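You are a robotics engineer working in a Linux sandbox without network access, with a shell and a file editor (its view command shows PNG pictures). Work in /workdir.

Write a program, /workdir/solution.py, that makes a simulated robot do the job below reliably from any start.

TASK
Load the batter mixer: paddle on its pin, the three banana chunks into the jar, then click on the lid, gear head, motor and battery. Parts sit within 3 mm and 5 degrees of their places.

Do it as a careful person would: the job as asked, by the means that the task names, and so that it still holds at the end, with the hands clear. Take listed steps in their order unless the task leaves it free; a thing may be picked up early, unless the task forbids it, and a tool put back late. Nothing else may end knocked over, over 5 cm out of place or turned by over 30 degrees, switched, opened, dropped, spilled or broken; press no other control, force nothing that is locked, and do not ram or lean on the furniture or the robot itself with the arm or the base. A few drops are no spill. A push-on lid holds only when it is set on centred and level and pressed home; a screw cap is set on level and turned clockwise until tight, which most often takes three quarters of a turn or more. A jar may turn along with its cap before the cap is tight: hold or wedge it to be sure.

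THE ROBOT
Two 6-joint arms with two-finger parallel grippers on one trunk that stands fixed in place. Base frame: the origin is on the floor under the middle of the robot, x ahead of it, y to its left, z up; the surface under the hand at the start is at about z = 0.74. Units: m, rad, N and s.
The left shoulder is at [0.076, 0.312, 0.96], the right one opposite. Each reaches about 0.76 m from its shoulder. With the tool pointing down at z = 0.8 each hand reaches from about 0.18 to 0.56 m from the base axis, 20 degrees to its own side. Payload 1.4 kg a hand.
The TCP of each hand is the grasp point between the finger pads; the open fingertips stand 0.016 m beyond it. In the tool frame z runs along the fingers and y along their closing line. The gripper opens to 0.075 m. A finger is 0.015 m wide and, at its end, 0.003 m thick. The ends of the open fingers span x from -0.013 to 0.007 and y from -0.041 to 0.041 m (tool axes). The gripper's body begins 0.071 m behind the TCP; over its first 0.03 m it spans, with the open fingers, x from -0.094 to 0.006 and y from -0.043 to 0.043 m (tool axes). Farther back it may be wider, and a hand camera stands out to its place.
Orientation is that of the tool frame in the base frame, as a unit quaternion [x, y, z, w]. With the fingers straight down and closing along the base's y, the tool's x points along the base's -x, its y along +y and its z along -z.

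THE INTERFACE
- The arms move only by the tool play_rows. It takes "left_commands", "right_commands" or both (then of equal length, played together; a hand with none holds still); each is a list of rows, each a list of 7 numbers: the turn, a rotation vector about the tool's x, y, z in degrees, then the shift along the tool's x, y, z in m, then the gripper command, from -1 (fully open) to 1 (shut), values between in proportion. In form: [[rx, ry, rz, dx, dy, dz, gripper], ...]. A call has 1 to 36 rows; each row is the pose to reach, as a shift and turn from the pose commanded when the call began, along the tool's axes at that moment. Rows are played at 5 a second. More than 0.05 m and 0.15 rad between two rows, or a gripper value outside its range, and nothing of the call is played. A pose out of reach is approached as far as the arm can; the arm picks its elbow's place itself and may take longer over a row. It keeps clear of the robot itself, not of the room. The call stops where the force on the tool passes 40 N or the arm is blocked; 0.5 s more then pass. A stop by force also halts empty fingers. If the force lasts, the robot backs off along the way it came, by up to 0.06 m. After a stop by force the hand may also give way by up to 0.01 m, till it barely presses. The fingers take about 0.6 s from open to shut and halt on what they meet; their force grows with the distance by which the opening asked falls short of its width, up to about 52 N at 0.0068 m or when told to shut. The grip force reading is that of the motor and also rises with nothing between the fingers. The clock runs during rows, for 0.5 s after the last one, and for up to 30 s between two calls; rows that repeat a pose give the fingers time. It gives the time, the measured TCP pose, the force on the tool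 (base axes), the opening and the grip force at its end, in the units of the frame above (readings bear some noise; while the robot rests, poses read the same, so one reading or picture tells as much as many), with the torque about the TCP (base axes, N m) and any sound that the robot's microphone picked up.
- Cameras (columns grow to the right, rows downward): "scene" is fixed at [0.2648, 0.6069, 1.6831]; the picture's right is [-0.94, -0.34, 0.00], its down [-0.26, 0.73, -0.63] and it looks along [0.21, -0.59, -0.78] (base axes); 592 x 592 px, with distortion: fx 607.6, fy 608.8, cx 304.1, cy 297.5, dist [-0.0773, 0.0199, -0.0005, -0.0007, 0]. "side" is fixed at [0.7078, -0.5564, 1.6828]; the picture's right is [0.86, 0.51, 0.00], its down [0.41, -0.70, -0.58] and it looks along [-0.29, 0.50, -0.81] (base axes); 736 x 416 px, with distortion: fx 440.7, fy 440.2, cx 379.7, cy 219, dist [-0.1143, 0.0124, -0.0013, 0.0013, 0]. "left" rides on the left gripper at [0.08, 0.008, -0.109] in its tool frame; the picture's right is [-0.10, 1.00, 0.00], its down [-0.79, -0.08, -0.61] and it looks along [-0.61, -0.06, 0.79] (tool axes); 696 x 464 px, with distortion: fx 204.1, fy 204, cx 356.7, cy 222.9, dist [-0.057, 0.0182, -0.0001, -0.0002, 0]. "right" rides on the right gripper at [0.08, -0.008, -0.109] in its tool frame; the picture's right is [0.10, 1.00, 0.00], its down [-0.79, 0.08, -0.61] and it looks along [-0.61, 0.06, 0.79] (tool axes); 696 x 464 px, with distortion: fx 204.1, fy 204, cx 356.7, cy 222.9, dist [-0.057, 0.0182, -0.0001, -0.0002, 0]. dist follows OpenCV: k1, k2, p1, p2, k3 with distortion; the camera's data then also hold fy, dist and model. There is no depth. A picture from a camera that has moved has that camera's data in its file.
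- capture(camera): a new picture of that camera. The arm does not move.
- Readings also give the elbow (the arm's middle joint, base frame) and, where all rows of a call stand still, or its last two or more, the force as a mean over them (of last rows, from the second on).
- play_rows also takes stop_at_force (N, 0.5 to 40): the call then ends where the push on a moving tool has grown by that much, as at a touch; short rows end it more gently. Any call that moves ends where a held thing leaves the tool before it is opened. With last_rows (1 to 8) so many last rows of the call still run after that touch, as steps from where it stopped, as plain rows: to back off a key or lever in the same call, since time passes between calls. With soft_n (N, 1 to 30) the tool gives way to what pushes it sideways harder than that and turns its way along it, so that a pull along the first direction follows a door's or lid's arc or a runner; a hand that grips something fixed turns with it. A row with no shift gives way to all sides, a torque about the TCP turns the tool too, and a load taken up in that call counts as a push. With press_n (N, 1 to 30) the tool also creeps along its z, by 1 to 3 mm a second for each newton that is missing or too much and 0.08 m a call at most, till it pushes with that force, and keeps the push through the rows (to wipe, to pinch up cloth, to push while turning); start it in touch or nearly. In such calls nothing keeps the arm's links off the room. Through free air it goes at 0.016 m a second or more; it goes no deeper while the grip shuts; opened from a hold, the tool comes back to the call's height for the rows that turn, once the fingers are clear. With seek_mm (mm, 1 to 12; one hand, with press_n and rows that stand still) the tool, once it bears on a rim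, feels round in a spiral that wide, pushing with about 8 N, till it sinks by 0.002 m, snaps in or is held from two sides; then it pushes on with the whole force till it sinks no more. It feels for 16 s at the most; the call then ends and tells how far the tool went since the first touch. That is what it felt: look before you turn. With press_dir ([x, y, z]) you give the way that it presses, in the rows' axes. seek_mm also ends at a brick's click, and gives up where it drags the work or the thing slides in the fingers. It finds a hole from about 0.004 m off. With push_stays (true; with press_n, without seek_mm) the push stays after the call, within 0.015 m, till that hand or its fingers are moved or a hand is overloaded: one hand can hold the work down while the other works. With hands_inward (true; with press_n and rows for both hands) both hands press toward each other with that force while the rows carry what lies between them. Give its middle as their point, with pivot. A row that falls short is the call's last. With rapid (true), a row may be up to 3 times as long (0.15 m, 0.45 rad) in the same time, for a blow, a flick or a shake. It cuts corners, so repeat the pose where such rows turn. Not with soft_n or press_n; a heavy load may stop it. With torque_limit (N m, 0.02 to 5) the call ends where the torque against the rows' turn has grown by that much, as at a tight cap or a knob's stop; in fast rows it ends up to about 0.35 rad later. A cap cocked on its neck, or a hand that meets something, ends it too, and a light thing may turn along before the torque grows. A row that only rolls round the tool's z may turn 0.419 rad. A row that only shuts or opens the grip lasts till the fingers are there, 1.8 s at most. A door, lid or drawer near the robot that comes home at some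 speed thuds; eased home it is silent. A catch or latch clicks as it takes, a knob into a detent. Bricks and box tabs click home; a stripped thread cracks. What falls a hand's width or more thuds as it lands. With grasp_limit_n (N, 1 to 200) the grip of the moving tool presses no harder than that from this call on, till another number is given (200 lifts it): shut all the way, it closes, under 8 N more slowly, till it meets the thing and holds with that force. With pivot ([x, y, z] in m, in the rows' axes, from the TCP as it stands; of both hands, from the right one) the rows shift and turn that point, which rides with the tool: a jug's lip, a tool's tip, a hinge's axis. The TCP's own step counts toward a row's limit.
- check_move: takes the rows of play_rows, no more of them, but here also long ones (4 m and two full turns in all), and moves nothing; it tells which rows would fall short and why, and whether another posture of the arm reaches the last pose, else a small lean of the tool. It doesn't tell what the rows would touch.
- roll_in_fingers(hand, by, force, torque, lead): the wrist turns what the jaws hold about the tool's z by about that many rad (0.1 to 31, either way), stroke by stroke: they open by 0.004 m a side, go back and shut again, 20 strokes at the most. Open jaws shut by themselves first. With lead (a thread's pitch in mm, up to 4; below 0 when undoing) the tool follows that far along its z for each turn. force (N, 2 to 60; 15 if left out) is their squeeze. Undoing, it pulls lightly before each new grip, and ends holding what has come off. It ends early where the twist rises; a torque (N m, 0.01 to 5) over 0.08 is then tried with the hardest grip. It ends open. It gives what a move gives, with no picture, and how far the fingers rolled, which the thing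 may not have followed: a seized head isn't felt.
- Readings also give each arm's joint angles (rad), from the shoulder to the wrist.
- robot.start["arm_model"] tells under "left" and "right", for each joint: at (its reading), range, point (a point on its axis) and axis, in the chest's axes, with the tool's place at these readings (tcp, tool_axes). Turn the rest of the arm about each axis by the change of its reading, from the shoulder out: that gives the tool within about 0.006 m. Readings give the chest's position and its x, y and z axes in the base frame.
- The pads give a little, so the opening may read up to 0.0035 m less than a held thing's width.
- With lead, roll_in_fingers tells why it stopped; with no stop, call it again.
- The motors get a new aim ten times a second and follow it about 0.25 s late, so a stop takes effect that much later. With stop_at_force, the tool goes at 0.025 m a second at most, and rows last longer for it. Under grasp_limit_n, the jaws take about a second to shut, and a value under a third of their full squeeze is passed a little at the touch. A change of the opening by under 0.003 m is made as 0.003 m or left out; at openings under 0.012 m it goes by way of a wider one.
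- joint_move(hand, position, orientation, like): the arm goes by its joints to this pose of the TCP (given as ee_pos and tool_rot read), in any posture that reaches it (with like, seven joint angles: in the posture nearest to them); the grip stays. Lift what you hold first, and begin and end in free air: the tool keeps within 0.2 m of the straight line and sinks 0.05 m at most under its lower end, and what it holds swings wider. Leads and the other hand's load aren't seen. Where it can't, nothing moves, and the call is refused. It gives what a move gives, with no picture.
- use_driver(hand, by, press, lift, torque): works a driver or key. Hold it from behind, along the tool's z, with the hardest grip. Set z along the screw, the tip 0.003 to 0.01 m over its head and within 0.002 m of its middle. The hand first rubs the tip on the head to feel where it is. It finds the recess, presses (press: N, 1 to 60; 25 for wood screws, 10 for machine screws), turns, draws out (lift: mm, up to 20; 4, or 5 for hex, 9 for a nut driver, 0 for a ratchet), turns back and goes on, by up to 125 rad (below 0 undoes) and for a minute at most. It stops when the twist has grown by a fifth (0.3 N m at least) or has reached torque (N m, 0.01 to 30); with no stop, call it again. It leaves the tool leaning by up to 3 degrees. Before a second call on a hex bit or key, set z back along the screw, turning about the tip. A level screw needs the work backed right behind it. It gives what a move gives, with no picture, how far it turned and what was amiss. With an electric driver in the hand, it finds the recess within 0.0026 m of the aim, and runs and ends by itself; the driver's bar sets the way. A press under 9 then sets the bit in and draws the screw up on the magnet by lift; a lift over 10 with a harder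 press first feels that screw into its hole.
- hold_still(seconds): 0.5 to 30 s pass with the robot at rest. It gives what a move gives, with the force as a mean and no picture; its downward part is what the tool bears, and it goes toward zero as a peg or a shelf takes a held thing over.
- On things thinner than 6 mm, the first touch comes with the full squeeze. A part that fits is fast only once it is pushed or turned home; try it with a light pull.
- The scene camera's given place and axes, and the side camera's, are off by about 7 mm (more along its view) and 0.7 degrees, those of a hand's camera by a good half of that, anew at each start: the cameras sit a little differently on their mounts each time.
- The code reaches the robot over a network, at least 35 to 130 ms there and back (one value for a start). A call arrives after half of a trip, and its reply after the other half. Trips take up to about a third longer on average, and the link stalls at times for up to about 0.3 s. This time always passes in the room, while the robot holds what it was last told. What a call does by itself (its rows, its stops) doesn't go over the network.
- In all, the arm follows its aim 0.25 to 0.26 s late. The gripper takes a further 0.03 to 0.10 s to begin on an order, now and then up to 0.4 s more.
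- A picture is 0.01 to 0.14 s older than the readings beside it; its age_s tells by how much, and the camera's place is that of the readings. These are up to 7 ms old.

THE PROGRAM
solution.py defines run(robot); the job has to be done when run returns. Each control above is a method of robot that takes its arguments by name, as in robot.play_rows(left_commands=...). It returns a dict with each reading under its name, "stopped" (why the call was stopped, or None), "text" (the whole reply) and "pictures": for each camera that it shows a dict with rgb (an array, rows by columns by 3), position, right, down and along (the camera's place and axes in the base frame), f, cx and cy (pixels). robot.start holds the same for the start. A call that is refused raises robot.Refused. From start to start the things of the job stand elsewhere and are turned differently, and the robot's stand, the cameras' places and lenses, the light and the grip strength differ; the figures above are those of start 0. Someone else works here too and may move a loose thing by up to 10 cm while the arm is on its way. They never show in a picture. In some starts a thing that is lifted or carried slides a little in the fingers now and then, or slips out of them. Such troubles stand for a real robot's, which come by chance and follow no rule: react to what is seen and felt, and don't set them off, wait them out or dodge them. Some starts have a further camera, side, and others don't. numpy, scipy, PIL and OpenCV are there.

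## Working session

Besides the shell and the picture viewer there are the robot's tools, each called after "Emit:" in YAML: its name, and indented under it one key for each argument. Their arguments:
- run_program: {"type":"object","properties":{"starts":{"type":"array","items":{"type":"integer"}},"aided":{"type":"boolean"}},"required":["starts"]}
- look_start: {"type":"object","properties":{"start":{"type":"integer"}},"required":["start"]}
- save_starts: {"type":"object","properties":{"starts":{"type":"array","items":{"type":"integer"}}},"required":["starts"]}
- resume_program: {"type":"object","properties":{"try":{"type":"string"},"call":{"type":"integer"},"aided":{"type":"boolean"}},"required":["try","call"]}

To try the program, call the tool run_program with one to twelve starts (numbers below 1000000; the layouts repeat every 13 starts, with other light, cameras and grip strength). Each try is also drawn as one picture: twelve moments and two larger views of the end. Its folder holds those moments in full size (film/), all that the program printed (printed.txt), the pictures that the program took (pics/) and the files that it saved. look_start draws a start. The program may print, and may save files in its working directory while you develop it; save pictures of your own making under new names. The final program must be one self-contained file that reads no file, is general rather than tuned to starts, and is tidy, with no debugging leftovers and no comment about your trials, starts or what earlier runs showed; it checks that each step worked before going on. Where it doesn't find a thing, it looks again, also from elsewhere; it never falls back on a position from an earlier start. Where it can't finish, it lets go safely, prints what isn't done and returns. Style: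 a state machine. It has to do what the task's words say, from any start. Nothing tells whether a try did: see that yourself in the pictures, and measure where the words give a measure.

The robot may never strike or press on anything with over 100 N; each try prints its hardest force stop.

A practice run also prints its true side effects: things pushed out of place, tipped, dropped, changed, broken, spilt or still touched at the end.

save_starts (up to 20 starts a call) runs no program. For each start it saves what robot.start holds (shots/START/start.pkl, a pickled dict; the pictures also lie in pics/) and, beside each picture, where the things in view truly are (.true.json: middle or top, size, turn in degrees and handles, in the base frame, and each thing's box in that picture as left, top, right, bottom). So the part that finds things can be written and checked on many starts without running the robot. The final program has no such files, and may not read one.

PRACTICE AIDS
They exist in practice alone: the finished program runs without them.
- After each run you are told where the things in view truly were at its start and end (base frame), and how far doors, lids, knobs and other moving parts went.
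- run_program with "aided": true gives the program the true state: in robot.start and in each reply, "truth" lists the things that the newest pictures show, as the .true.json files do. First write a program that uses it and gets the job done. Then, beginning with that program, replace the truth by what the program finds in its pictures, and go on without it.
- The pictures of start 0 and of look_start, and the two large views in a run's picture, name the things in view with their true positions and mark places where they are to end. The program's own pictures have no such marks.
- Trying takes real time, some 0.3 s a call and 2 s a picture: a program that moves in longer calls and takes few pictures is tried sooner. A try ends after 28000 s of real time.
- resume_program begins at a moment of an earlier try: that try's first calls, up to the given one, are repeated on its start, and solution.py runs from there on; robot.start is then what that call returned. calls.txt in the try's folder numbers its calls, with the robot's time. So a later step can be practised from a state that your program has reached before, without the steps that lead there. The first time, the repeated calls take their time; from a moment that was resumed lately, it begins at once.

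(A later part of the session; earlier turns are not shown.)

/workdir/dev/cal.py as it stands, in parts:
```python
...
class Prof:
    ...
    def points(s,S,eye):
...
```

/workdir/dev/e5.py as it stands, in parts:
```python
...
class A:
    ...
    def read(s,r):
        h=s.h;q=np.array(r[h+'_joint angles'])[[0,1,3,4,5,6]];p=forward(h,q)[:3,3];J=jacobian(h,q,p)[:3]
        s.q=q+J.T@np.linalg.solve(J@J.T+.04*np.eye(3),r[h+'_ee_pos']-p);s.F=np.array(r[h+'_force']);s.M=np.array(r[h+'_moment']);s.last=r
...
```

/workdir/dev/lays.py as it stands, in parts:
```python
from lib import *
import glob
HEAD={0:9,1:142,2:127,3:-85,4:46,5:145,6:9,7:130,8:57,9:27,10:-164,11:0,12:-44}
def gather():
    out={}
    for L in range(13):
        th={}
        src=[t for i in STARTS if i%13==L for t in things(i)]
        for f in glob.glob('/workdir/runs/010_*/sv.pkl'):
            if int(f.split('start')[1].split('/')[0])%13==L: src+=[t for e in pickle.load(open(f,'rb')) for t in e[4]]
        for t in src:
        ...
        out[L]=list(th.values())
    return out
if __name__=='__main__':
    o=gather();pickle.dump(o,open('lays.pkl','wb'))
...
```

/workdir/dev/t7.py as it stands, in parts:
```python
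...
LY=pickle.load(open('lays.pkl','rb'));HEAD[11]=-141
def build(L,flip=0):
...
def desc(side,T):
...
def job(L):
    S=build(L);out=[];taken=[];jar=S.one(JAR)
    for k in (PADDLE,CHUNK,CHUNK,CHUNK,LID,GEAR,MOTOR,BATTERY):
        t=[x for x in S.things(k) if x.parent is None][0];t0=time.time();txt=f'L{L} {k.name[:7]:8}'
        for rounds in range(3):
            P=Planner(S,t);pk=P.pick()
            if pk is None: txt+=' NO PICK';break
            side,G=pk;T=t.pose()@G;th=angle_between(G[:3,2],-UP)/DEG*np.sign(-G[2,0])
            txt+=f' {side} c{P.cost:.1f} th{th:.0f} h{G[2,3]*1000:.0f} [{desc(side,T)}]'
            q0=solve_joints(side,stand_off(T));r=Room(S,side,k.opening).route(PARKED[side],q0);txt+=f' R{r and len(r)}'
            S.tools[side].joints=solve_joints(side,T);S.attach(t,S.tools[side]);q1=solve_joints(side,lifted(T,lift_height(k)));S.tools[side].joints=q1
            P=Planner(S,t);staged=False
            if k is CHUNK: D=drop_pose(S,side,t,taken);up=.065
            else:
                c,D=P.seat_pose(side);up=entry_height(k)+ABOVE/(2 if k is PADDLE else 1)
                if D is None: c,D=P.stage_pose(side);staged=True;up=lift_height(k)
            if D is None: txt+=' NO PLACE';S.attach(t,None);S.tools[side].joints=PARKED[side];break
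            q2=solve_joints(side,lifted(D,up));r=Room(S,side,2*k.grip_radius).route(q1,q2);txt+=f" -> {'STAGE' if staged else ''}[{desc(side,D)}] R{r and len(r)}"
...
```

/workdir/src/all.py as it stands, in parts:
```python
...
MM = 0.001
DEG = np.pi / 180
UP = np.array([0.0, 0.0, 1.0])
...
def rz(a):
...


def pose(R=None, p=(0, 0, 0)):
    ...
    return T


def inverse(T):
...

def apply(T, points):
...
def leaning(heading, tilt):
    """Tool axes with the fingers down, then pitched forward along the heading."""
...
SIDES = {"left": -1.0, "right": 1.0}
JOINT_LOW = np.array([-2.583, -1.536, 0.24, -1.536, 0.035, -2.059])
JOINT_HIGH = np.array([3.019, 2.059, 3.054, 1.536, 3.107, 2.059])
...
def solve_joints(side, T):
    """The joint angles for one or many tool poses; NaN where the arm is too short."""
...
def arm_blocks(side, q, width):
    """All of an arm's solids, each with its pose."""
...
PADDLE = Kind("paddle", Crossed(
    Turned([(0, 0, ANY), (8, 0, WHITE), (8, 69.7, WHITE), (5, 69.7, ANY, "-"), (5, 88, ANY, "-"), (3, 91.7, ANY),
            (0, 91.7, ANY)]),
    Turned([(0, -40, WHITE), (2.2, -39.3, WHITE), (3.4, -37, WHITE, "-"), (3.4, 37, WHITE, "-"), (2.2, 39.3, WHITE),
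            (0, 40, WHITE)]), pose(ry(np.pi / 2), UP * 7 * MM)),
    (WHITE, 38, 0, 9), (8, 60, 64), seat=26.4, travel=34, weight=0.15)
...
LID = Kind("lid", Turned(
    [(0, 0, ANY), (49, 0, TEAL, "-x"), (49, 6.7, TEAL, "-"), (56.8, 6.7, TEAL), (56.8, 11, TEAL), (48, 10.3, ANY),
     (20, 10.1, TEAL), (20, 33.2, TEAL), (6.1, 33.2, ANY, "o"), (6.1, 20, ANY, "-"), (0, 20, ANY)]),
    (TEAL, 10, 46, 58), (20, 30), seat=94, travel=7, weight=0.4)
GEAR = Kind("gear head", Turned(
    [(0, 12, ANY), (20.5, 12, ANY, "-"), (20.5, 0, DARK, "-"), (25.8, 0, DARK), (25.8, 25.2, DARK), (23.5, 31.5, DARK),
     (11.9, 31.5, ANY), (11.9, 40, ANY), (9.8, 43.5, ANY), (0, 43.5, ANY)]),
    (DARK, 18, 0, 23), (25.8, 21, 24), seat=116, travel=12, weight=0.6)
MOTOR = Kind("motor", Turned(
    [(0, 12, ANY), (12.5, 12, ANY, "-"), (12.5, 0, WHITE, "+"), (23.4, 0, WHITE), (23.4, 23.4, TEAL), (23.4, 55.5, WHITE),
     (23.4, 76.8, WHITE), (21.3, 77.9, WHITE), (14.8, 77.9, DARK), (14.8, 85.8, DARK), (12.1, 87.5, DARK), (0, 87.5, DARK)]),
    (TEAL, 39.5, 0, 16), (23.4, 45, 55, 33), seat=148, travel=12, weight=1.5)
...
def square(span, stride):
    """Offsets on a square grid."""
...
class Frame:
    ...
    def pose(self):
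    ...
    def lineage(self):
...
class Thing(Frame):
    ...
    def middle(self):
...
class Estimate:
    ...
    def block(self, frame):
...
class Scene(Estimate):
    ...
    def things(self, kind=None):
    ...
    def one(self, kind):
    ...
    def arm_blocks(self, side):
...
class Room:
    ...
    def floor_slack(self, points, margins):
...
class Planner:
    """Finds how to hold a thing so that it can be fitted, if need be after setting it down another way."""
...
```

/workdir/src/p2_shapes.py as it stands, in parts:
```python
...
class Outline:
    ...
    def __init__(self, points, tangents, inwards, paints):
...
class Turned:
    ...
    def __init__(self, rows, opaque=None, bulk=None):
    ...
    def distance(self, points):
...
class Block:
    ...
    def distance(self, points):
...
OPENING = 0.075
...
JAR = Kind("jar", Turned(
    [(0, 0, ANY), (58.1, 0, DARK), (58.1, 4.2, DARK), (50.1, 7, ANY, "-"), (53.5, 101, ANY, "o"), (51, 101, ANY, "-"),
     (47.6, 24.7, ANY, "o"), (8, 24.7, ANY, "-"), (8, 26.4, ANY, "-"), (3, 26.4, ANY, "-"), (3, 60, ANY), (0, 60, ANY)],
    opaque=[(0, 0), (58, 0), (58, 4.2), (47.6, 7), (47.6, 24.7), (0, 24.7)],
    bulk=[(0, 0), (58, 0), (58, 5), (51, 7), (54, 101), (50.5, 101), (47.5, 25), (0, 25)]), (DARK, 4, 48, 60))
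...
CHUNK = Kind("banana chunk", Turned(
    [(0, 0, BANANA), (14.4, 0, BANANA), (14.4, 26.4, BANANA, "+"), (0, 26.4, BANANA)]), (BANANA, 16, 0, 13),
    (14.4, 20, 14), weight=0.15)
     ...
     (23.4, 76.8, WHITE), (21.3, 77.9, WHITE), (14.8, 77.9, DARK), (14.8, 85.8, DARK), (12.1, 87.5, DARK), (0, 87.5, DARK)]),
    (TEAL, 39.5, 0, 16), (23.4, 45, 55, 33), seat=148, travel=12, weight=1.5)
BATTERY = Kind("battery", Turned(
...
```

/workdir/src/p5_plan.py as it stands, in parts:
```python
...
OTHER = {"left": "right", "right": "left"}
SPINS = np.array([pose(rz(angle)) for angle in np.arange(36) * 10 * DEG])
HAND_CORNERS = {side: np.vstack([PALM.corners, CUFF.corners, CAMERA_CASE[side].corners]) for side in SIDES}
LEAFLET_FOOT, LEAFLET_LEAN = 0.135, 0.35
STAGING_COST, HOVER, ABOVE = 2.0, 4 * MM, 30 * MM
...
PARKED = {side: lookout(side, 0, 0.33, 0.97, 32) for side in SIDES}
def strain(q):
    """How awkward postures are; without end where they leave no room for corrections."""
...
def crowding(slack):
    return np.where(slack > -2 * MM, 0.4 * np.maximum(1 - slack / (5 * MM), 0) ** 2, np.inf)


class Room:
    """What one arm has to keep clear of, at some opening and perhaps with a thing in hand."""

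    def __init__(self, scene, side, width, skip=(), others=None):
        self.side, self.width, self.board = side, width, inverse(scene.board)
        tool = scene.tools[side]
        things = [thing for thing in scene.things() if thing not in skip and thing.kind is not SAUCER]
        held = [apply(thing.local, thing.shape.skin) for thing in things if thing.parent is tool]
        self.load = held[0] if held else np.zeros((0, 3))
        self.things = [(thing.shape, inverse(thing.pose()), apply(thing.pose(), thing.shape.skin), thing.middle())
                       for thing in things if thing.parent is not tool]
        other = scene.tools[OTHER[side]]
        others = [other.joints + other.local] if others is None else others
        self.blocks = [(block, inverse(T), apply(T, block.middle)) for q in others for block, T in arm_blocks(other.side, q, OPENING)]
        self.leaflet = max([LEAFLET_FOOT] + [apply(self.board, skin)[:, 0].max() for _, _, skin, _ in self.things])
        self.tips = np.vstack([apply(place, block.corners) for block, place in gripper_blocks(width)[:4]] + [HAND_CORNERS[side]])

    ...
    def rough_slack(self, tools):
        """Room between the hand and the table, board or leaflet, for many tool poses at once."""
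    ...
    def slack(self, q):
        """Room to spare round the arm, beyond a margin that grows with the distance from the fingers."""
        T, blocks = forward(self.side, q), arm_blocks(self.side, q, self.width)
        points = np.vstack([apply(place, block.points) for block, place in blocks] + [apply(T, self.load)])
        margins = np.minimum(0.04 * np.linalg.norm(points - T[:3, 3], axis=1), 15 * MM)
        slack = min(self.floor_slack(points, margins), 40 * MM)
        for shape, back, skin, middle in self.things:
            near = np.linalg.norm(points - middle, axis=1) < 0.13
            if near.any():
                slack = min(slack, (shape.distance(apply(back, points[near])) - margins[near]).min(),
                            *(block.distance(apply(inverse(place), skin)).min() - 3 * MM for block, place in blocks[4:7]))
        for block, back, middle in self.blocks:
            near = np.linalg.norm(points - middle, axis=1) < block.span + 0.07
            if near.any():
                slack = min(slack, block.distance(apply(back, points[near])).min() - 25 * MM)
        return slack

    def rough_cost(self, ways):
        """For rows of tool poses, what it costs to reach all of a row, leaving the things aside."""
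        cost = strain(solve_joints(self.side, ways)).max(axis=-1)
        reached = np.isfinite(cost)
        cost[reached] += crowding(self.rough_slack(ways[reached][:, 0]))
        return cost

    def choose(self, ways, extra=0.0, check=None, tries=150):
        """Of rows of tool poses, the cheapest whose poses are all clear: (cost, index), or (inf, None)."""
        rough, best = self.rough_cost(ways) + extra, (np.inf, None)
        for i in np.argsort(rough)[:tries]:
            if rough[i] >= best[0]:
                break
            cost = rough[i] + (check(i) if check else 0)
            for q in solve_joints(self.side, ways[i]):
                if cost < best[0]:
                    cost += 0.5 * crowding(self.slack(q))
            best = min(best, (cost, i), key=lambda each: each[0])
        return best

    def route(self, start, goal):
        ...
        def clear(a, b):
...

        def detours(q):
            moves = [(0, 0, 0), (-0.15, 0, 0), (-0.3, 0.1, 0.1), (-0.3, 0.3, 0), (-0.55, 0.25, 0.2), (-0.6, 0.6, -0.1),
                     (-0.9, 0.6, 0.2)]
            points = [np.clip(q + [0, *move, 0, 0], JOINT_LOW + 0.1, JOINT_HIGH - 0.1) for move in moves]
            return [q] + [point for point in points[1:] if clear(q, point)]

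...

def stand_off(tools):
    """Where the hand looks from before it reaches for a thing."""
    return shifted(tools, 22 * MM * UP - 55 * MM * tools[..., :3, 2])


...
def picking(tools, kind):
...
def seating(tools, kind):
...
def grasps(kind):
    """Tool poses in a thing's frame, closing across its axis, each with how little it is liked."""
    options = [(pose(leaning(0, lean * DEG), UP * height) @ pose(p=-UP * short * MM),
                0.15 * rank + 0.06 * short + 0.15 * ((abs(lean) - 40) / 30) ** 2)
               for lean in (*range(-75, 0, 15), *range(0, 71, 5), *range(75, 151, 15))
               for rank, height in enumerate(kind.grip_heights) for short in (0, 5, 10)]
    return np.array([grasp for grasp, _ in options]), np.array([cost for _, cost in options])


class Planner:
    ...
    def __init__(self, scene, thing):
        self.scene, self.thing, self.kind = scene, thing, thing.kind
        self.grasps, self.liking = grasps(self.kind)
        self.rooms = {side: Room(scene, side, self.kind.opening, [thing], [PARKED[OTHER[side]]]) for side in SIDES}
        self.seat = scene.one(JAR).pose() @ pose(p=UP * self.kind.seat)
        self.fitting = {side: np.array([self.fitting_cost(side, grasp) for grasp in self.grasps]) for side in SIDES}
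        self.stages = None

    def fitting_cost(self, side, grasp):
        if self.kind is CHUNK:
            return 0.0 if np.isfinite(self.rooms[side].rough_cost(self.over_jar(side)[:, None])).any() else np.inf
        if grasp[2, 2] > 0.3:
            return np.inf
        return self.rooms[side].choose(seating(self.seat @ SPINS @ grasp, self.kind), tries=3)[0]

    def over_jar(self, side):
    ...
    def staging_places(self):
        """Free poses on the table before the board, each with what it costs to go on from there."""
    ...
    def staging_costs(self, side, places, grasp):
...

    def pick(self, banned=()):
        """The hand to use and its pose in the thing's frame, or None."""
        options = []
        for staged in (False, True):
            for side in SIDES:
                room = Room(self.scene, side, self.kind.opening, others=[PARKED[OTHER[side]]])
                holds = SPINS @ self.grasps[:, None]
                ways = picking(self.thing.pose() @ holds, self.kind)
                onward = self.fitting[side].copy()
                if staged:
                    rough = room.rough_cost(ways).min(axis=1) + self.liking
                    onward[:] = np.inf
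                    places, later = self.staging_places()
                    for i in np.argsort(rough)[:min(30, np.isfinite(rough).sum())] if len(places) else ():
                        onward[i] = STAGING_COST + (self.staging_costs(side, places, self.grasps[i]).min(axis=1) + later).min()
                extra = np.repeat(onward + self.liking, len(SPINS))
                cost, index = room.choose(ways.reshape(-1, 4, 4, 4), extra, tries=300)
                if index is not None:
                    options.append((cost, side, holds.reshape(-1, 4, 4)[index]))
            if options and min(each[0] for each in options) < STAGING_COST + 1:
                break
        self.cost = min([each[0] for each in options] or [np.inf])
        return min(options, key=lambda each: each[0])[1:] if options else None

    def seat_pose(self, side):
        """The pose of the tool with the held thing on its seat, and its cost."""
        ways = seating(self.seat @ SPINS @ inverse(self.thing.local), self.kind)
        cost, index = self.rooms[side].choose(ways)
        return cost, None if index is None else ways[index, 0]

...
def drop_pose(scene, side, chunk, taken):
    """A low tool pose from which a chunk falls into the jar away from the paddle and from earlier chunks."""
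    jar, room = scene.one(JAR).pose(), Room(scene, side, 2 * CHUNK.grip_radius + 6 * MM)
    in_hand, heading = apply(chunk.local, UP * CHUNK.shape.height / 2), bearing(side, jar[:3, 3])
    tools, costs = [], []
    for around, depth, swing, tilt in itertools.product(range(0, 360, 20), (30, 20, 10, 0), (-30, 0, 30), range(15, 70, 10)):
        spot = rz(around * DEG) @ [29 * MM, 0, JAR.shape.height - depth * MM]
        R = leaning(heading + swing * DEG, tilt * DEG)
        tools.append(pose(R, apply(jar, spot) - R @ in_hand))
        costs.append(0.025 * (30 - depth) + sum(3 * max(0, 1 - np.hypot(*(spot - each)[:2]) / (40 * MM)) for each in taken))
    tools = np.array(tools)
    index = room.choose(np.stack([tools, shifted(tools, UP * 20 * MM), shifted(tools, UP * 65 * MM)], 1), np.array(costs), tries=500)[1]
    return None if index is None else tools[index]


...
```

```bash
cd /workdir; python3 - <<'E'
s=open('src/p5_plan.py').read()
a=s.index('    def pick(self');b=s.index('    def seat_pose')
s=s[:a]+'''    def holds(self):
        """Tool poses round the thing as it rests, with each one's grasp and how far it is off square."""
        T = self.thing.pose()
        lying = abs(T[2, 2]) < 0.5
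        if lying:
            T = T @ pose(rz(np.arctan2(T[2, 1], T[2, 0])))
        tools, grasp = (T @ SPINS @ self.grasps[:, None]).reshape(-1, 4, 4), np.repeat(np.arange(len(self.grasps)), len(SPINS))
        keep = (tools[:, 2, 2] < -0.2) & (abs(tools[:, 2, 1]) < 0.55)
        skews = np.repeat([0, -10, 10, -20, 20][:5 if lying else 1], keep.sum())
        tools, grasp = np.resize(tools[keep], (len(skews), 4, 4)), np.resize(grasp[keep], len(skews))
        for skew in set(skews):
            tools[skews == skew, :3, :3] = rz(skew * DEG) @ tools[skews == skew, :3, :3]
        return tools, grasp, abs(skews)

    def pick(self):
        """The cheapest way to take the thing up, as (cost, side, tool pose, opening), or None."""
        (tools, grasp, skews), options = self.holds(), []
        ways = picking(tools, self.kind)
        for staged, side in itertools.product((False, True), SIDES):
            if staged and (any(each[0] < STAGING_COST + 1 for each in options) or not len(self.staging_places()[0])):
                break
            opening = OPENING if staged and self.kind.grip_radius > 20 * MM else self.kind.opening
            room = Room(self.scene, side, opening, others=[PARKED[OTHER[side]]], close=[self.thing])
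            if staged:
                (places, onward), known = self.staging_places(), {}

                def later(i):
                    if grasp[i] not in known:
                        known[grasp[i]] = (self.staging_costs(side, places, self.grasps[grasp[i]]).min(axis=1) + onward).min()
                    return known[grasp[i]] - onward.min()

                cost, index = room.choose(ways, STAGING_COST + onward.min() + self.liking[grasp] + 0.04 * skews, later, 1500)
            else:
                cost, index = room.choose(ways, np.where(skews, np.inf, (self.liking + self.fitting[side])[grasp]), tries=600)
            if index is not None:
                options.append((cost, side, tools[index], opening))
        return min(options, key=lambda each: each[0], default=None)

'''+s[b:]
s=s.replace('''            cost = rough[i] + (check(i) if check else 0)
            for q in solve_joints(self.side, ways[i]):
                if cost < best[0]:
                    cost += 0.5 * crowding(self.slack(q))
''','''            cost = rough[i]
            for q in solve_joints(self.side, ways[i]):
                if cost < best[0]:
                    cost += 0.5 * crowding(self.slack(q))
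            if cost < best[0] and check:
                cost += check(i)
''')
s=s.replace("def __init__(self, scene, side, width, skip=(), others=None):","def __init__(self, scene, side, width, skip=(), others=None, close=()):")
s=s.replace('''        self.things = [(thing.shape, inverse(thing.pose()), apply(thing.pose(), thing.shape.skin), thing.middle())
                       for thing in things if thing.parent is not tool]
''','''        self.things = [(thing.shape, inverse(thing.pose()), apply(thing.pose(), thing.shape.skin), thing.middle(),
                        0 if any(frame in close for frame in thing.lineage()) else 5 * MM)
                       for thing in things if thing.parent is not tool]
''')
s=s.replace("[apply(self.board, skin)[:, 0].max() for _, _, skin, _ in self.things]","[apply(self.board, each[2])[:, 0].max() for each in self.things]")
s=s.replace('''        for shape, back, skin, middle in self.things:
            near = np.linalg.norm(points - middle, axis=1) < 0.13
            if near.any():
                slack = min(slack, (shape.distance(apply(back, points[near])) - margins[near]).min(),
                            *(block.distance(apply(inverse(place), skin)).min() - 3 * MM for block, place in blocks[4:7]))
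''','''        for shape, back, skin, middle, berth in self.things:
            near = np.linalg.norm(points - middle, axis=1) < 0.13
            if near.any():
                gaps = [block.distance(apply(inverse(place), skin)).min() - 3 * MM for block, place in blocks[4:7]]
                slack = min(slack, min(*gaps, (shape.distance(apply(back, points[near])) - margins[near]).min()) - berth)
''')
s=s.replace("Room(scene, side, self.kind.opening, [thing], [PARKED[OTHER[side]]]) for side in SIDES}","Room(scene, side, self.kind.opening, [thing], [PARKED[OTHER[side]]], scene.things(JAR))\n                      for side in SIDES}")
s=s.replace("Room(scene, side, 2 * CHUNK.grip_radius + 6 * MM)","Room(scene, side, 2 * CHUNK.grip_radius + 6 * MM, close=scene.things(JAR))")
s=s.replace("for lean in (*range(-75, 0, 15), *range(0, 71, 5), *range(75, 151, 15))","for lean in range(-75, 151, 5)")
s=s.replace('''        cost = strain(solve_joints(self.side, ways)).max(axis=-1)
        reached = np.isfinite(cost)
        cost[reached] += crowding(self.rough_slack(ways[reached][:, 0]))
        return cost
''','''        cost = np.zeros(ways.shape[:-3]) + extra
        for stage in range(ways.shape[-3]):
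            left = np.isfinite(cost)
            cost[left] += strain(solve_joints(self.side, ways[left, stage])) / ways.shape[-3]
        left = np.isfinite(cost)
        cost[left] += crowding(self.rough_slack(ways[left, 0]))
        return cost
''').replace("def rough_cost(self, ways):","def rough_cost(self, ways, extra=0.0):").replace("self.rough_cost(ways) + extra","self.rough_cost(ways, extra)")
s=s.replace('''        if grasp[2, 2] > 0.3:
            return np.inf''','''        if not -0.95 < grasp[2, 2] < 0.1:
            return np.inf''')
open('src/p5_plan.py','w').write(s)
s=open('src/p2_shapes.py').read()
s=s.replace('(23.4, 45, 55, 33)','(23.4, 45, 55, 33, 22, 13)')
open('src/p2_shapes.py','w').write(s)
s=open('dev/t7.py').read()
s=s.replace("side,G=pk;T=t.pose()@G;","cost,side,T,op=pk;G=inverse(t.pose())@T;").replace("c{P.cost:.1f}","c{cost:.1f} sk{np.arcsin(G[2,1])/DEG:.0f}").replace("Room(S,side,k.opening)","Room(S,side,op)").replace("S=build(L);","S=build(L%13,180*(L//13));")
open('dev/t7.py','w').write(s)
E
cd dev; export OMP_NUM_THREADS=1 OPENBLAS_NUM_THREADS=1; time python3 t7.py "range(13)" motor NO RNone STAGE
```

```text
L0 motor    right c4.3 sk-0 th130 h42 [t44 e0.75 y-12 r17] R1 -> STAGE[t40 e2.45 y3 r3] R3 right c0.2 sk-0 th75 h45 [t15 e1.18 y-1 r3] R1 -> [t75 e1.75 y-6 r-2] R3 V d0.19 a92 dip12 R1 6s
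L1 motor    right c1.5 sk0 th-60 h45 [t30 e1.04 y24 r50] R1 -> [t60 e0.97 y58 r-111] R3 V d0.22 a52 dip12 R1 3s
L2 motor    left c2.3 sk-0 th-40 h45 [t50 e1.62 y-28 r-27] R1 -> STAGE[t40 e1.66 y-24 r32] R3 right c0.1 sk0 th55 h45 [t55 e1.34 y14 r10] R3 -> [t55 e1.67 y-1 r-1] RNone V d0.19 a96 dip12 R1 6s
L3 gear he  right c0.2 sk0 th50 h21 [t50 e1.72 y-18 r-16] R1 -> [t50 e1.24 y-4 r-4] R3 V d0.19 a121 dip12 RNone 2s
L3 motor    right c0.7 sk-0 th60 h45 [t30 e1.10 y-30 r99] R1 -> [t60 e1.40 y-5 r-3] R3 V d0.19 a91 dip12 R1 3s
L4 motor    right c3.4 sk-0 th120 h45 [t30 e0.86 y-17 r-33] R1 -> STAGE[t30 e2.43 y4 r7] R3 right c0.2 sk0 th70 h45 [t20 e1.34 y-2 r5] R1 -> [t70 e1.78 y-2 r-1] R3 V d0.19 a86 dip12 R1 5s
L5 motor    right c1.8 sk-0 th-50 h48 [t41 e1.21 y28 r53] R1 -> [t50 e0.98 y-48 r112] R3 V d0.22 a92 dip12 R3 4s
L6 motor    NO PICK 3s
L7 motor    right c2.1 sk-0 th95 h32 [t21 e1.09 y-11 r-107] R1 -> [t95 e2.00 y-3 r0] R3 V d0.19 a92 dip12 R1 3s
L8 motor    right c6.0 sk9 th133 h39 [t44 e0.62 y-36 r-20] R1 -> STAGE[t43 e1.54 y-1 r14] RNone left c0.3 sk0 th60 h45 [t30 e1.98 y-25 r55] R1 -> [t60 e1.36 y3 r2] R3 V d0.19 a85 dip12 R1 8s
L9 motor    right c0.7 sk0 th95 h45 [t5 e1.09 y-1 r-9] R1 -> [t95 e2.35 y-4 r0] R3 V d0.19 a98 dip12 R1 4s
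L10 motor    left c1.9 sk0 th55 h51 [t40 e0.64 y27 r-110] R3 -> [t55 e1.66 y1 r1] R3 V d0.19 a88 dip12 R1 3s
L11 motor    right c1.3 sk0 th-55 h45 [t35 e1.52 y-21 r-33] R1 -> [t55 e1.12 y-53 r111] R3 V d0.19 a120 dip12 R1 3s
L12 motor    right c1.4 sk-0 th95 h44 [t21 e0.93 y-7 r58] R1 -> [t95 e1.91 y-7 r1] R3 V d0.19 a98 dip12 R1 3s
real	1m23.853s
user	2m34.585s
sys	0m0.419s
```

```bash
cd /workdir/dev; export OMP_NUM_THREADS=1 OPENBLAS_NUM_THREADS=1; cat > t8.py <<'E'
from t7 import *
S=build(6);jar=S.one(JAR)
for k in(PADDLE,LID,GEAR): t=S.one(k);t.parent=jar;t.local=pose(p=UP*k.seat)
t=S.one(MOTOR);P=Planner(S,t);tools,g,sk=P.holds();ways=picking(tools,MOTOR)
for side in SIDES:
    room=Room(S,side,OPENING,others=[PARKED[OTHER[side]]],close=[t])
    q=solve_joints(side,tools);ok=np.isfinite(strain(q));rs=room.rough_slack(tools);r=room.rough_cost(ways)
    print(side,len(tools),ok.sum(),(ok&(rs>-.002)).sum(),np.isfinite(r).sum())
    idx=np.flatnonzero(ok&(rs>-.004));sl=np.array([room.slack(q[i]) for i in idx])
    for i in np.argsort(-sl)[:6]:
        j=idx[i];G=inverse(t.pose())@tools[j];print('  ',np.array([room.slack(x) if np.isfinite(x).all() else np.nan for x in solve_joints(side,ways[j])])*1000,round(rs[j]*1000,1),sk[j],desc(side,tools[j]),G[:3,3]*1000,strain(solve_joints(side,ways[j])))
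E
python3 t8.py
```

```text
left 21525 1950 581 536
   [-16.32 -19.36 -17.21 -10.21] 5.3 20 t51 e0.59 y36 r50 [-6.33  1.12 37.34] [1.03 0.58 0.46 1.25]
   [-17.2  -20.3  -19.18 -20.08] -3.9 20 t48 e0.78 y-8 r20 [ 0. -0. 55.] [0.22 0.03 0.03 0.26]
   [-17.42 -21.38 -11.27 -21.4 ] -1.0 20 t48 e1.09 y-7 r21 [-6.64  2.42 25.93] [0.03 0.03 0.03 0.03]
   [-17.44 -21.94 -21.1  -20.77] 5.0 20 t45 e0.55 y9 r9 [ 0. -0. 55.] [0.83 0.12 0.02  inf]
   [-17.57 -21.04 -20.75 -21.62] -1.7 20 t46 e0.69 y0 r14 [ 0. -0. 55.] [0.39 0.03 0.01 0.5 ]
   [-17.69 -21.73 -21.44 -20.74] 2.1 20 t51 e0.78 y19 r3 [-3.17 -0.56 51.17] [0.25 0.07 0.07 0.3 ]
right 21525 1106 235 208
   [-3.75 -5.37  4.41  5.1 ] -3.8 20 t57 e0.61 y-15 r14 [-5.39 -1.96 46.81] [0.65 0.07 0.05 0.67]
   [ -7.53 -13.26  -2.14  -4.47] 0.0 20 t56 e0.62 y-7 r7 [-5.65 -1.   46.81] [0.6  0.03 0.01 0.65]
   [-7.76 -9.7  -3.94  0.48] -3.8 20 t57 e0.78 y-14 r15 [-5.39 -1.96 36.81] [0.25 0.05 0.05 0.25]
   [ -9.01 -13.69  -8.24  -7.2 ] 0.0 20 t56 e0.78 y-7 r7 [-5.65 -1.   36.81] [0.21 0.01 0.01 0.23]
   [ -9.53 -13.45  -8.94  -7.7 ] -1.1 20 t51 e0.55 y-7 r7 [ 0.  0. 33.] [0.83 0.07 0.01  inf]
   [ -9.56 -17.84 -11.64  -7.63] 1.9 20 t55 e0.61 y1 r0 [-5.74  0.   46.81] [0.61 0.02 0.   0.68]
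```

```bash
cd /workdir; python3 - <<'E'
s=open('src/p5_plan.py').read()
s=s.replace("return np.where(slack > -2 * MM, 0.4 * np.maximum(1 - slack / (5 * MM), 0) ** 2, np.inf)",
"cost = 0.4 * np.maximum(1 - slack / (5 * MM), 0) ** 2 + np.maximum(-slack / MM, 0)\n    return np.where(slack > -7 * MM, cost, np.inf)")
s=s.replace("[0, -10, 10, -20, 20][:5 if lying else 1]","[0, -10, 10, -20, 20, -27, 27] if lying else [0]")
s=s.replace("if not -0.95 < grasp[2, 2] < 0.1:","if not (-0.95 < grasp[2, 2] < -0.24 and grasp[2, 0] < 0):")
s=s.replace('''        return self.rooms[side].choose(seating(self.seat @ SPINS @ grasp, self.kind), tries=3)[0]
''','''        return 2 * self.rooms[side].choose(seating(self.seat @ SPINS @ grasp, self.kind), tries=3)[0]
''')
a=s.index('        def detours(q):');b=s.index('def stand_off')
s=s[:a]+'''        def detours(q, moves):
            points = np.clip(q + moves, JOINT_LOW + 0.1, JOINT_HIGH - 0.1)
            return [q] + [point for point in points if clear(q, point)]

        if clear(start, goal):
            return [goal]
        shuffle = np.random.default_rng(0).normal
        for moves in (DETOURS, *(DETOURS * shuffle(1, 0.3, DETOURS.shape) + shuffle(0, 0.2, DETOURS.shape) for _ in range(4))):
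            pairs = sorted(itertools.product(detours(start, moves), detours(goal, moves)),
                           key=lambda pair: abs(pair[0] - start).sum() + abs(pair[1] - goal).sum())
            for a, b in pairs[1:]:
                if clear(a, b):
                    return [a, b, goal]
        return None


'''+s[b:]
s=s.replace("LEAFLET_FOOT, LEAFLET_LEAN","DETOURS = np.pad([(-0.15, 0, 0), (-0.3, 0.1, 0.1), (-0.3, 0.3, 0), (-0.55, 0.25, 0.2), (-0.6, 0.6, -0.1), (-0.9, 0.6, 0.2),\n                  (0, -0.3, 0.3), (0, -0.6, 0.6)], ((0, 0), (1, 2)))\nLEAFLET_FOOT, LEAFLET_LEAN",1)
open('src/p5_plan.py','w').write(s)
E
cd dev; export OMP_NUM_THREADS=1 OPENBLAS_NUM_THREADS=1; python3 t8.py | tail -7; time python3 t7.py "range(13)" motor NO RNone STAGE
```

```text
right 30135 1506 313 697
   [-3.75 -5.37  4.41  5.1 ] -3.8 20 t57 e0.61 y-15 r14 [-5.39 -1.96 46.81] [0.65 0.07 0.05 0.67]
   [-6.26 -9.01  0.81 -1.27] -3.8 27 t57 e0.64 y-21 r10 [-5.39 -1.96 36.81] [0.61 0.11 0.1  0.63]
   [ -7.53 -13.26  -2.14  -4.47] 0.0 20 t56 e0.62 y-7 r7 [-5.65 -1.   46.81] [0.6  0.03 0.01 0.65]
   [-7.76 -9.7  -3.94  0.48] -3.8 20 t57 e0.78 y-14 r15 [-5.39 -1.96 36.81] [0.25 0.05 0.05 0.25]
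   [ -8.01 -13.26  -4.69  -6.3 ] 0.0 27 t56 e0.71 y-14 r3 [-5.65 -1.   36.81] [0.38 0.04 0.04 0.42]
   [ -8.32 -10.39  -6.57  -4.39] -1.0 27 t48 e0.54 y-22 r6 [-6.64 -2.42  5.93] [0.92 0.23 0.1   inf]
L0 motor    right c4.3 sk-0 th130 h42 [t44 e0.75 y-12 r17] R1 -> STAGE[t40 e2.45 y3 r3] R3 right c0.2 sk-0 th75 h45 [t15 e1.18 y-1 r3] R1 -> [t75 e1.75 y-6 r-2] R3 V d0.19 a92 dip12 R1 4s
L1 motor    right c2.6 sk0 th-40 h45 [t50 e1.42 y41 r47] R1 -> STAGE[t40 e1.65 y-24 r33] R3 left c0.0 sk-0 th45 h45 [t45 e1.50 y2 r2] R3 -> [t45 e1.30 y1 r1] R3 V d0.22 a93 dip12 R1 4s
L2 motor    left c2.3 sk-0 th-40 h45 [t50 e1.62 y-28 r-27] R1 -> STAGE[t40 e1.66 y-24 r32] R3 right c0.1 sk0 th55 h45 [t55 e1.34 y14 r10] R3 -> [t55 e1.67 y-1 r-1] R3 V d0.19 a96 dip12 R1 4s
L3 motor    right c0.7 sk-0 th60 h45 [t30 e1.10 y-30 r99] R1 -> [t60 e1.40 y-5 r-3] R3 V d0.19 a91 dip12 R1 2s
L4 motor    right c3.5 sk-0 th120 h45 [t30 e0.86 y-17 r-33] R1 -> STAGE[t30 e2.43 y4 r7] R3 right c0.2 sk0 th70 h45 [t20 e1.34 y-2 r5] R1 -> [t70 e1.78 y-2 r-1] R3 V d0.19 a86 dip12 R1 4s
L5 motor    right c2.9 sk10 th-41 h45 [t50 e1.29 y36 r38] R1 -> [t41 e1.11 y-35 r111] R3 V d0.16 a71 dip12 R1 3s
L6 motor    right c17.2 sk-19 th135 h47 [t57 e0.61 y-15 r14] R1 -> STAGE[t48 e1.70 y4 r5] R3 left c0.2 sk0 th65 h45 [t25 e1.41 y-17 r40] R1 -> [t65 e1.98 y6 r3] R3 V d0.19 a85 dip12 R1 8s
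L7 motor    right c3.6 sk10 th-62 h50 [t31 e0.98 y23 r64] R1 -> [t62 e0.91 y-58 r112] R3 V d0.16 a125 dip12 R1 4s
L8 motor    right c6.9 sk10 th126 h39 [t36 e0.65 y-26 r-24] R1 -> STAGE[t36 e2.57 y0 r17] R3 right c0.2 sk-0 th70 h45 [t20 e1.34 y-2 r5] R3 -> [t70 e2.33 y3 r1] R3 V d0.19 a92 dip12 R1 7s
L9 motor    right c3.0 sk-0 th95 h45 [t11 e1.01 y-11 r-12] R1 -> [t95 e2.37 y-4 r0] R3 V d0.19 a97 dip12 R1 3s
L10 motor    left c1.9 sk0 th55 h51 [t40 e0.64 y27 r-110] R3 -> [t55 e1.66 y1 r1] R3 V d0.19 a88 dip12 R1 2s
L11 motor    right c2.5 sk0 th-55 h45 [t35 e1.52 y-21 r-33] R1 -> [t55 e1.12 y-53 r111] R3 V d0.19 a120 dip12 R1 2s
L12 motor    right c3.7 sk-0 th95 h44 [t21 e0.93 y-7 r58] R1 -> [t95 e1.91 y-7 r1] R3 V d0.19 a98 dip12 R1 2s
real	1m15.900s
user	2m17.675s
sys	0m0.585s
```

```bash
cd /workdir/dev; export OMP_NUM_THREADS=1 OPENBLAS_NUM_THREADS=1; cat > t8.py <<'E'
from t7 import *
S=build(6);jar=S.one(JAR);side='right'
print([(t['centre'],t['yaw'],t['size']) for t in LY[6] if t['name'] in('motor unit','mixer jar','mixer board')])
for k in(PADDLE,LID,GEAR): t=S.one(k);t.parent=jar;t.local=pose(p=UP*k.seat)
t=S.one(MOTOR);room=Room(S,side,OPENING,others=[PARKED['left']],close=[t]);M=t.pose()
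def parts(T):
    q=solve_joints(side,T)
    if not np.isfinite(q).all(): return None
    o={};bl=arm_blocks(side,q,OPENING)
    for n,(b,P) in zip('f f f f palm cuff cam wrist fore upper'.split(),bl):
        p=apply(P,b.points);o[n+'-floor']=min(o.get(n+'-floor',9),room.floor_slack(p,0))
        for th in(jar,S.one(LID),S.one(GEAR),t): k=n+'-'+th.kind.name;o[k]=min(o.get(k,9),th.shape.distance(apply(inverse(th.pose()),p)).min())
    return round(q[2],2),[(k,round(float(v*1000),1)) for k,v in sorted(o.items(),key=lambda x:x[1])[:5]]
for h in(33,45,55):
  for hd in(29,36,42):
    for tl in(50,56):
        T=pose(leaning(hd*DEG,tl*DEG),apply(M,UP*h*MM))@pose(p=-UP*.01);print(h,hd,tl,parts(T))
E
python3 t8.py
```

```text
[([0.528, 0.062, 0.804], -162.0, [0.116, 0.116, 0.1]), ([0.665, 0.045, 0.777], 9.0, [0.047, 0.047, 0.088]), ([0.57, 0.05, 0.762], -90.0, [0.86, 0.24, 0.044])]
33 29 50 (np.float64(0.7), [('cuff-lid', -3.2), ('palm-jar', -1.8), ('f-jar', -1.3), ('palm-lid', 4.2), ('cuff-jar', 4.5)])
33 29 56 (np.float64(0.96), [('f-jar', -2.0), ('palm-jar', -1.8), ('cuff-lid', -0.5), ('wrist-lid', 0.5), ('cuff-jar', 2.0)])
33 36 50 (np.float64(0.68), [('f-jar', -1.3), ('cuff-jar', 0.2), ('cuff-lid', 1.8), ('palm-jar', 2.0), ('f-motor', 3.4)])
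33 36 56 (np.float64(0.95), [('f-jar', -1.5), ('cuff-jar', -0.8), ('palm-jar', -0.5), ('wrist-lid', -0.5), ('f-lid', 2.3)])
33 42 50 (np.float64(0.63), [('f-jar', -1.8), ('palm-jar', -0.2), ('f-motor', 1.0), ('f-lid', 3.8), ('cuff-lid', 5.8)])
33 42 56 (np.float64(0.91), [('f-jar', -2.0), ('palm-jar', 0.2), ('f-lid', 1.0), ('f-motor', 1.0), ('palm-lid', 3.0)])
45 29 50 (np.float64(0.42), [('f-jar', -1.5), ('palm-jar', -0.2), ('cuff-jar', 1.3), ('cuff-lid', 1.8), ('palm-lid', 4.2)])
45 29 56 (np.float64(0.82), [('cuff-jar', -1.8), ('palm-jar', -0.5), ('f-jar', -0.2), ('wrist-lid', 0.5), ('palm-lid', 3.2)])
45 36 50 (np.float64(0.38), [('palm-jar', -1.5), ('f-jar', 1.0), ('f-motor', 1.8), ('palm-lid', 4.7), ('cuff-lid', 5.8)])
45 36 56 (np.float64(0.81), [('palm-jar', -0.8), ('f-motor', 0.2), ('wrist-lid', 1.8), ('f-jar', 2.0), ('palm-lid', 2.8)])
45 42 50 None
45 42 56 (np.float64(0.77), [('f-motor', -3.2), ('f-jar', 1.8), ('cam-floor', 5.4), ('palm-lid', 5.4), ('palm-jar', 6.8)])
55 29 50 None
55 29 56 (np.float64(0.68), [('wrist-lid', 0.5), ('palm-jar', 1.8), ('f-jar', 3.8), ('f-motor', 4.0), ('palm-lid', 4.4)])
55 36 50 None
55 36 56 (np.float64(0.66), [('f-motor', -0.8), ('f-jar', 2.0), ('palm-jar', 3.2), ('cam-floor', 5.4), ('wrist-lid', 6.0)])
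55 42 50 None
55 42 56 (np.float64(0.6), [('f-motor', -4.5), ('f-jar', 3.5), ('cam-floor', 5.4), ('palm-jar', 12.3), ('palm-lid', 13.0)])
```

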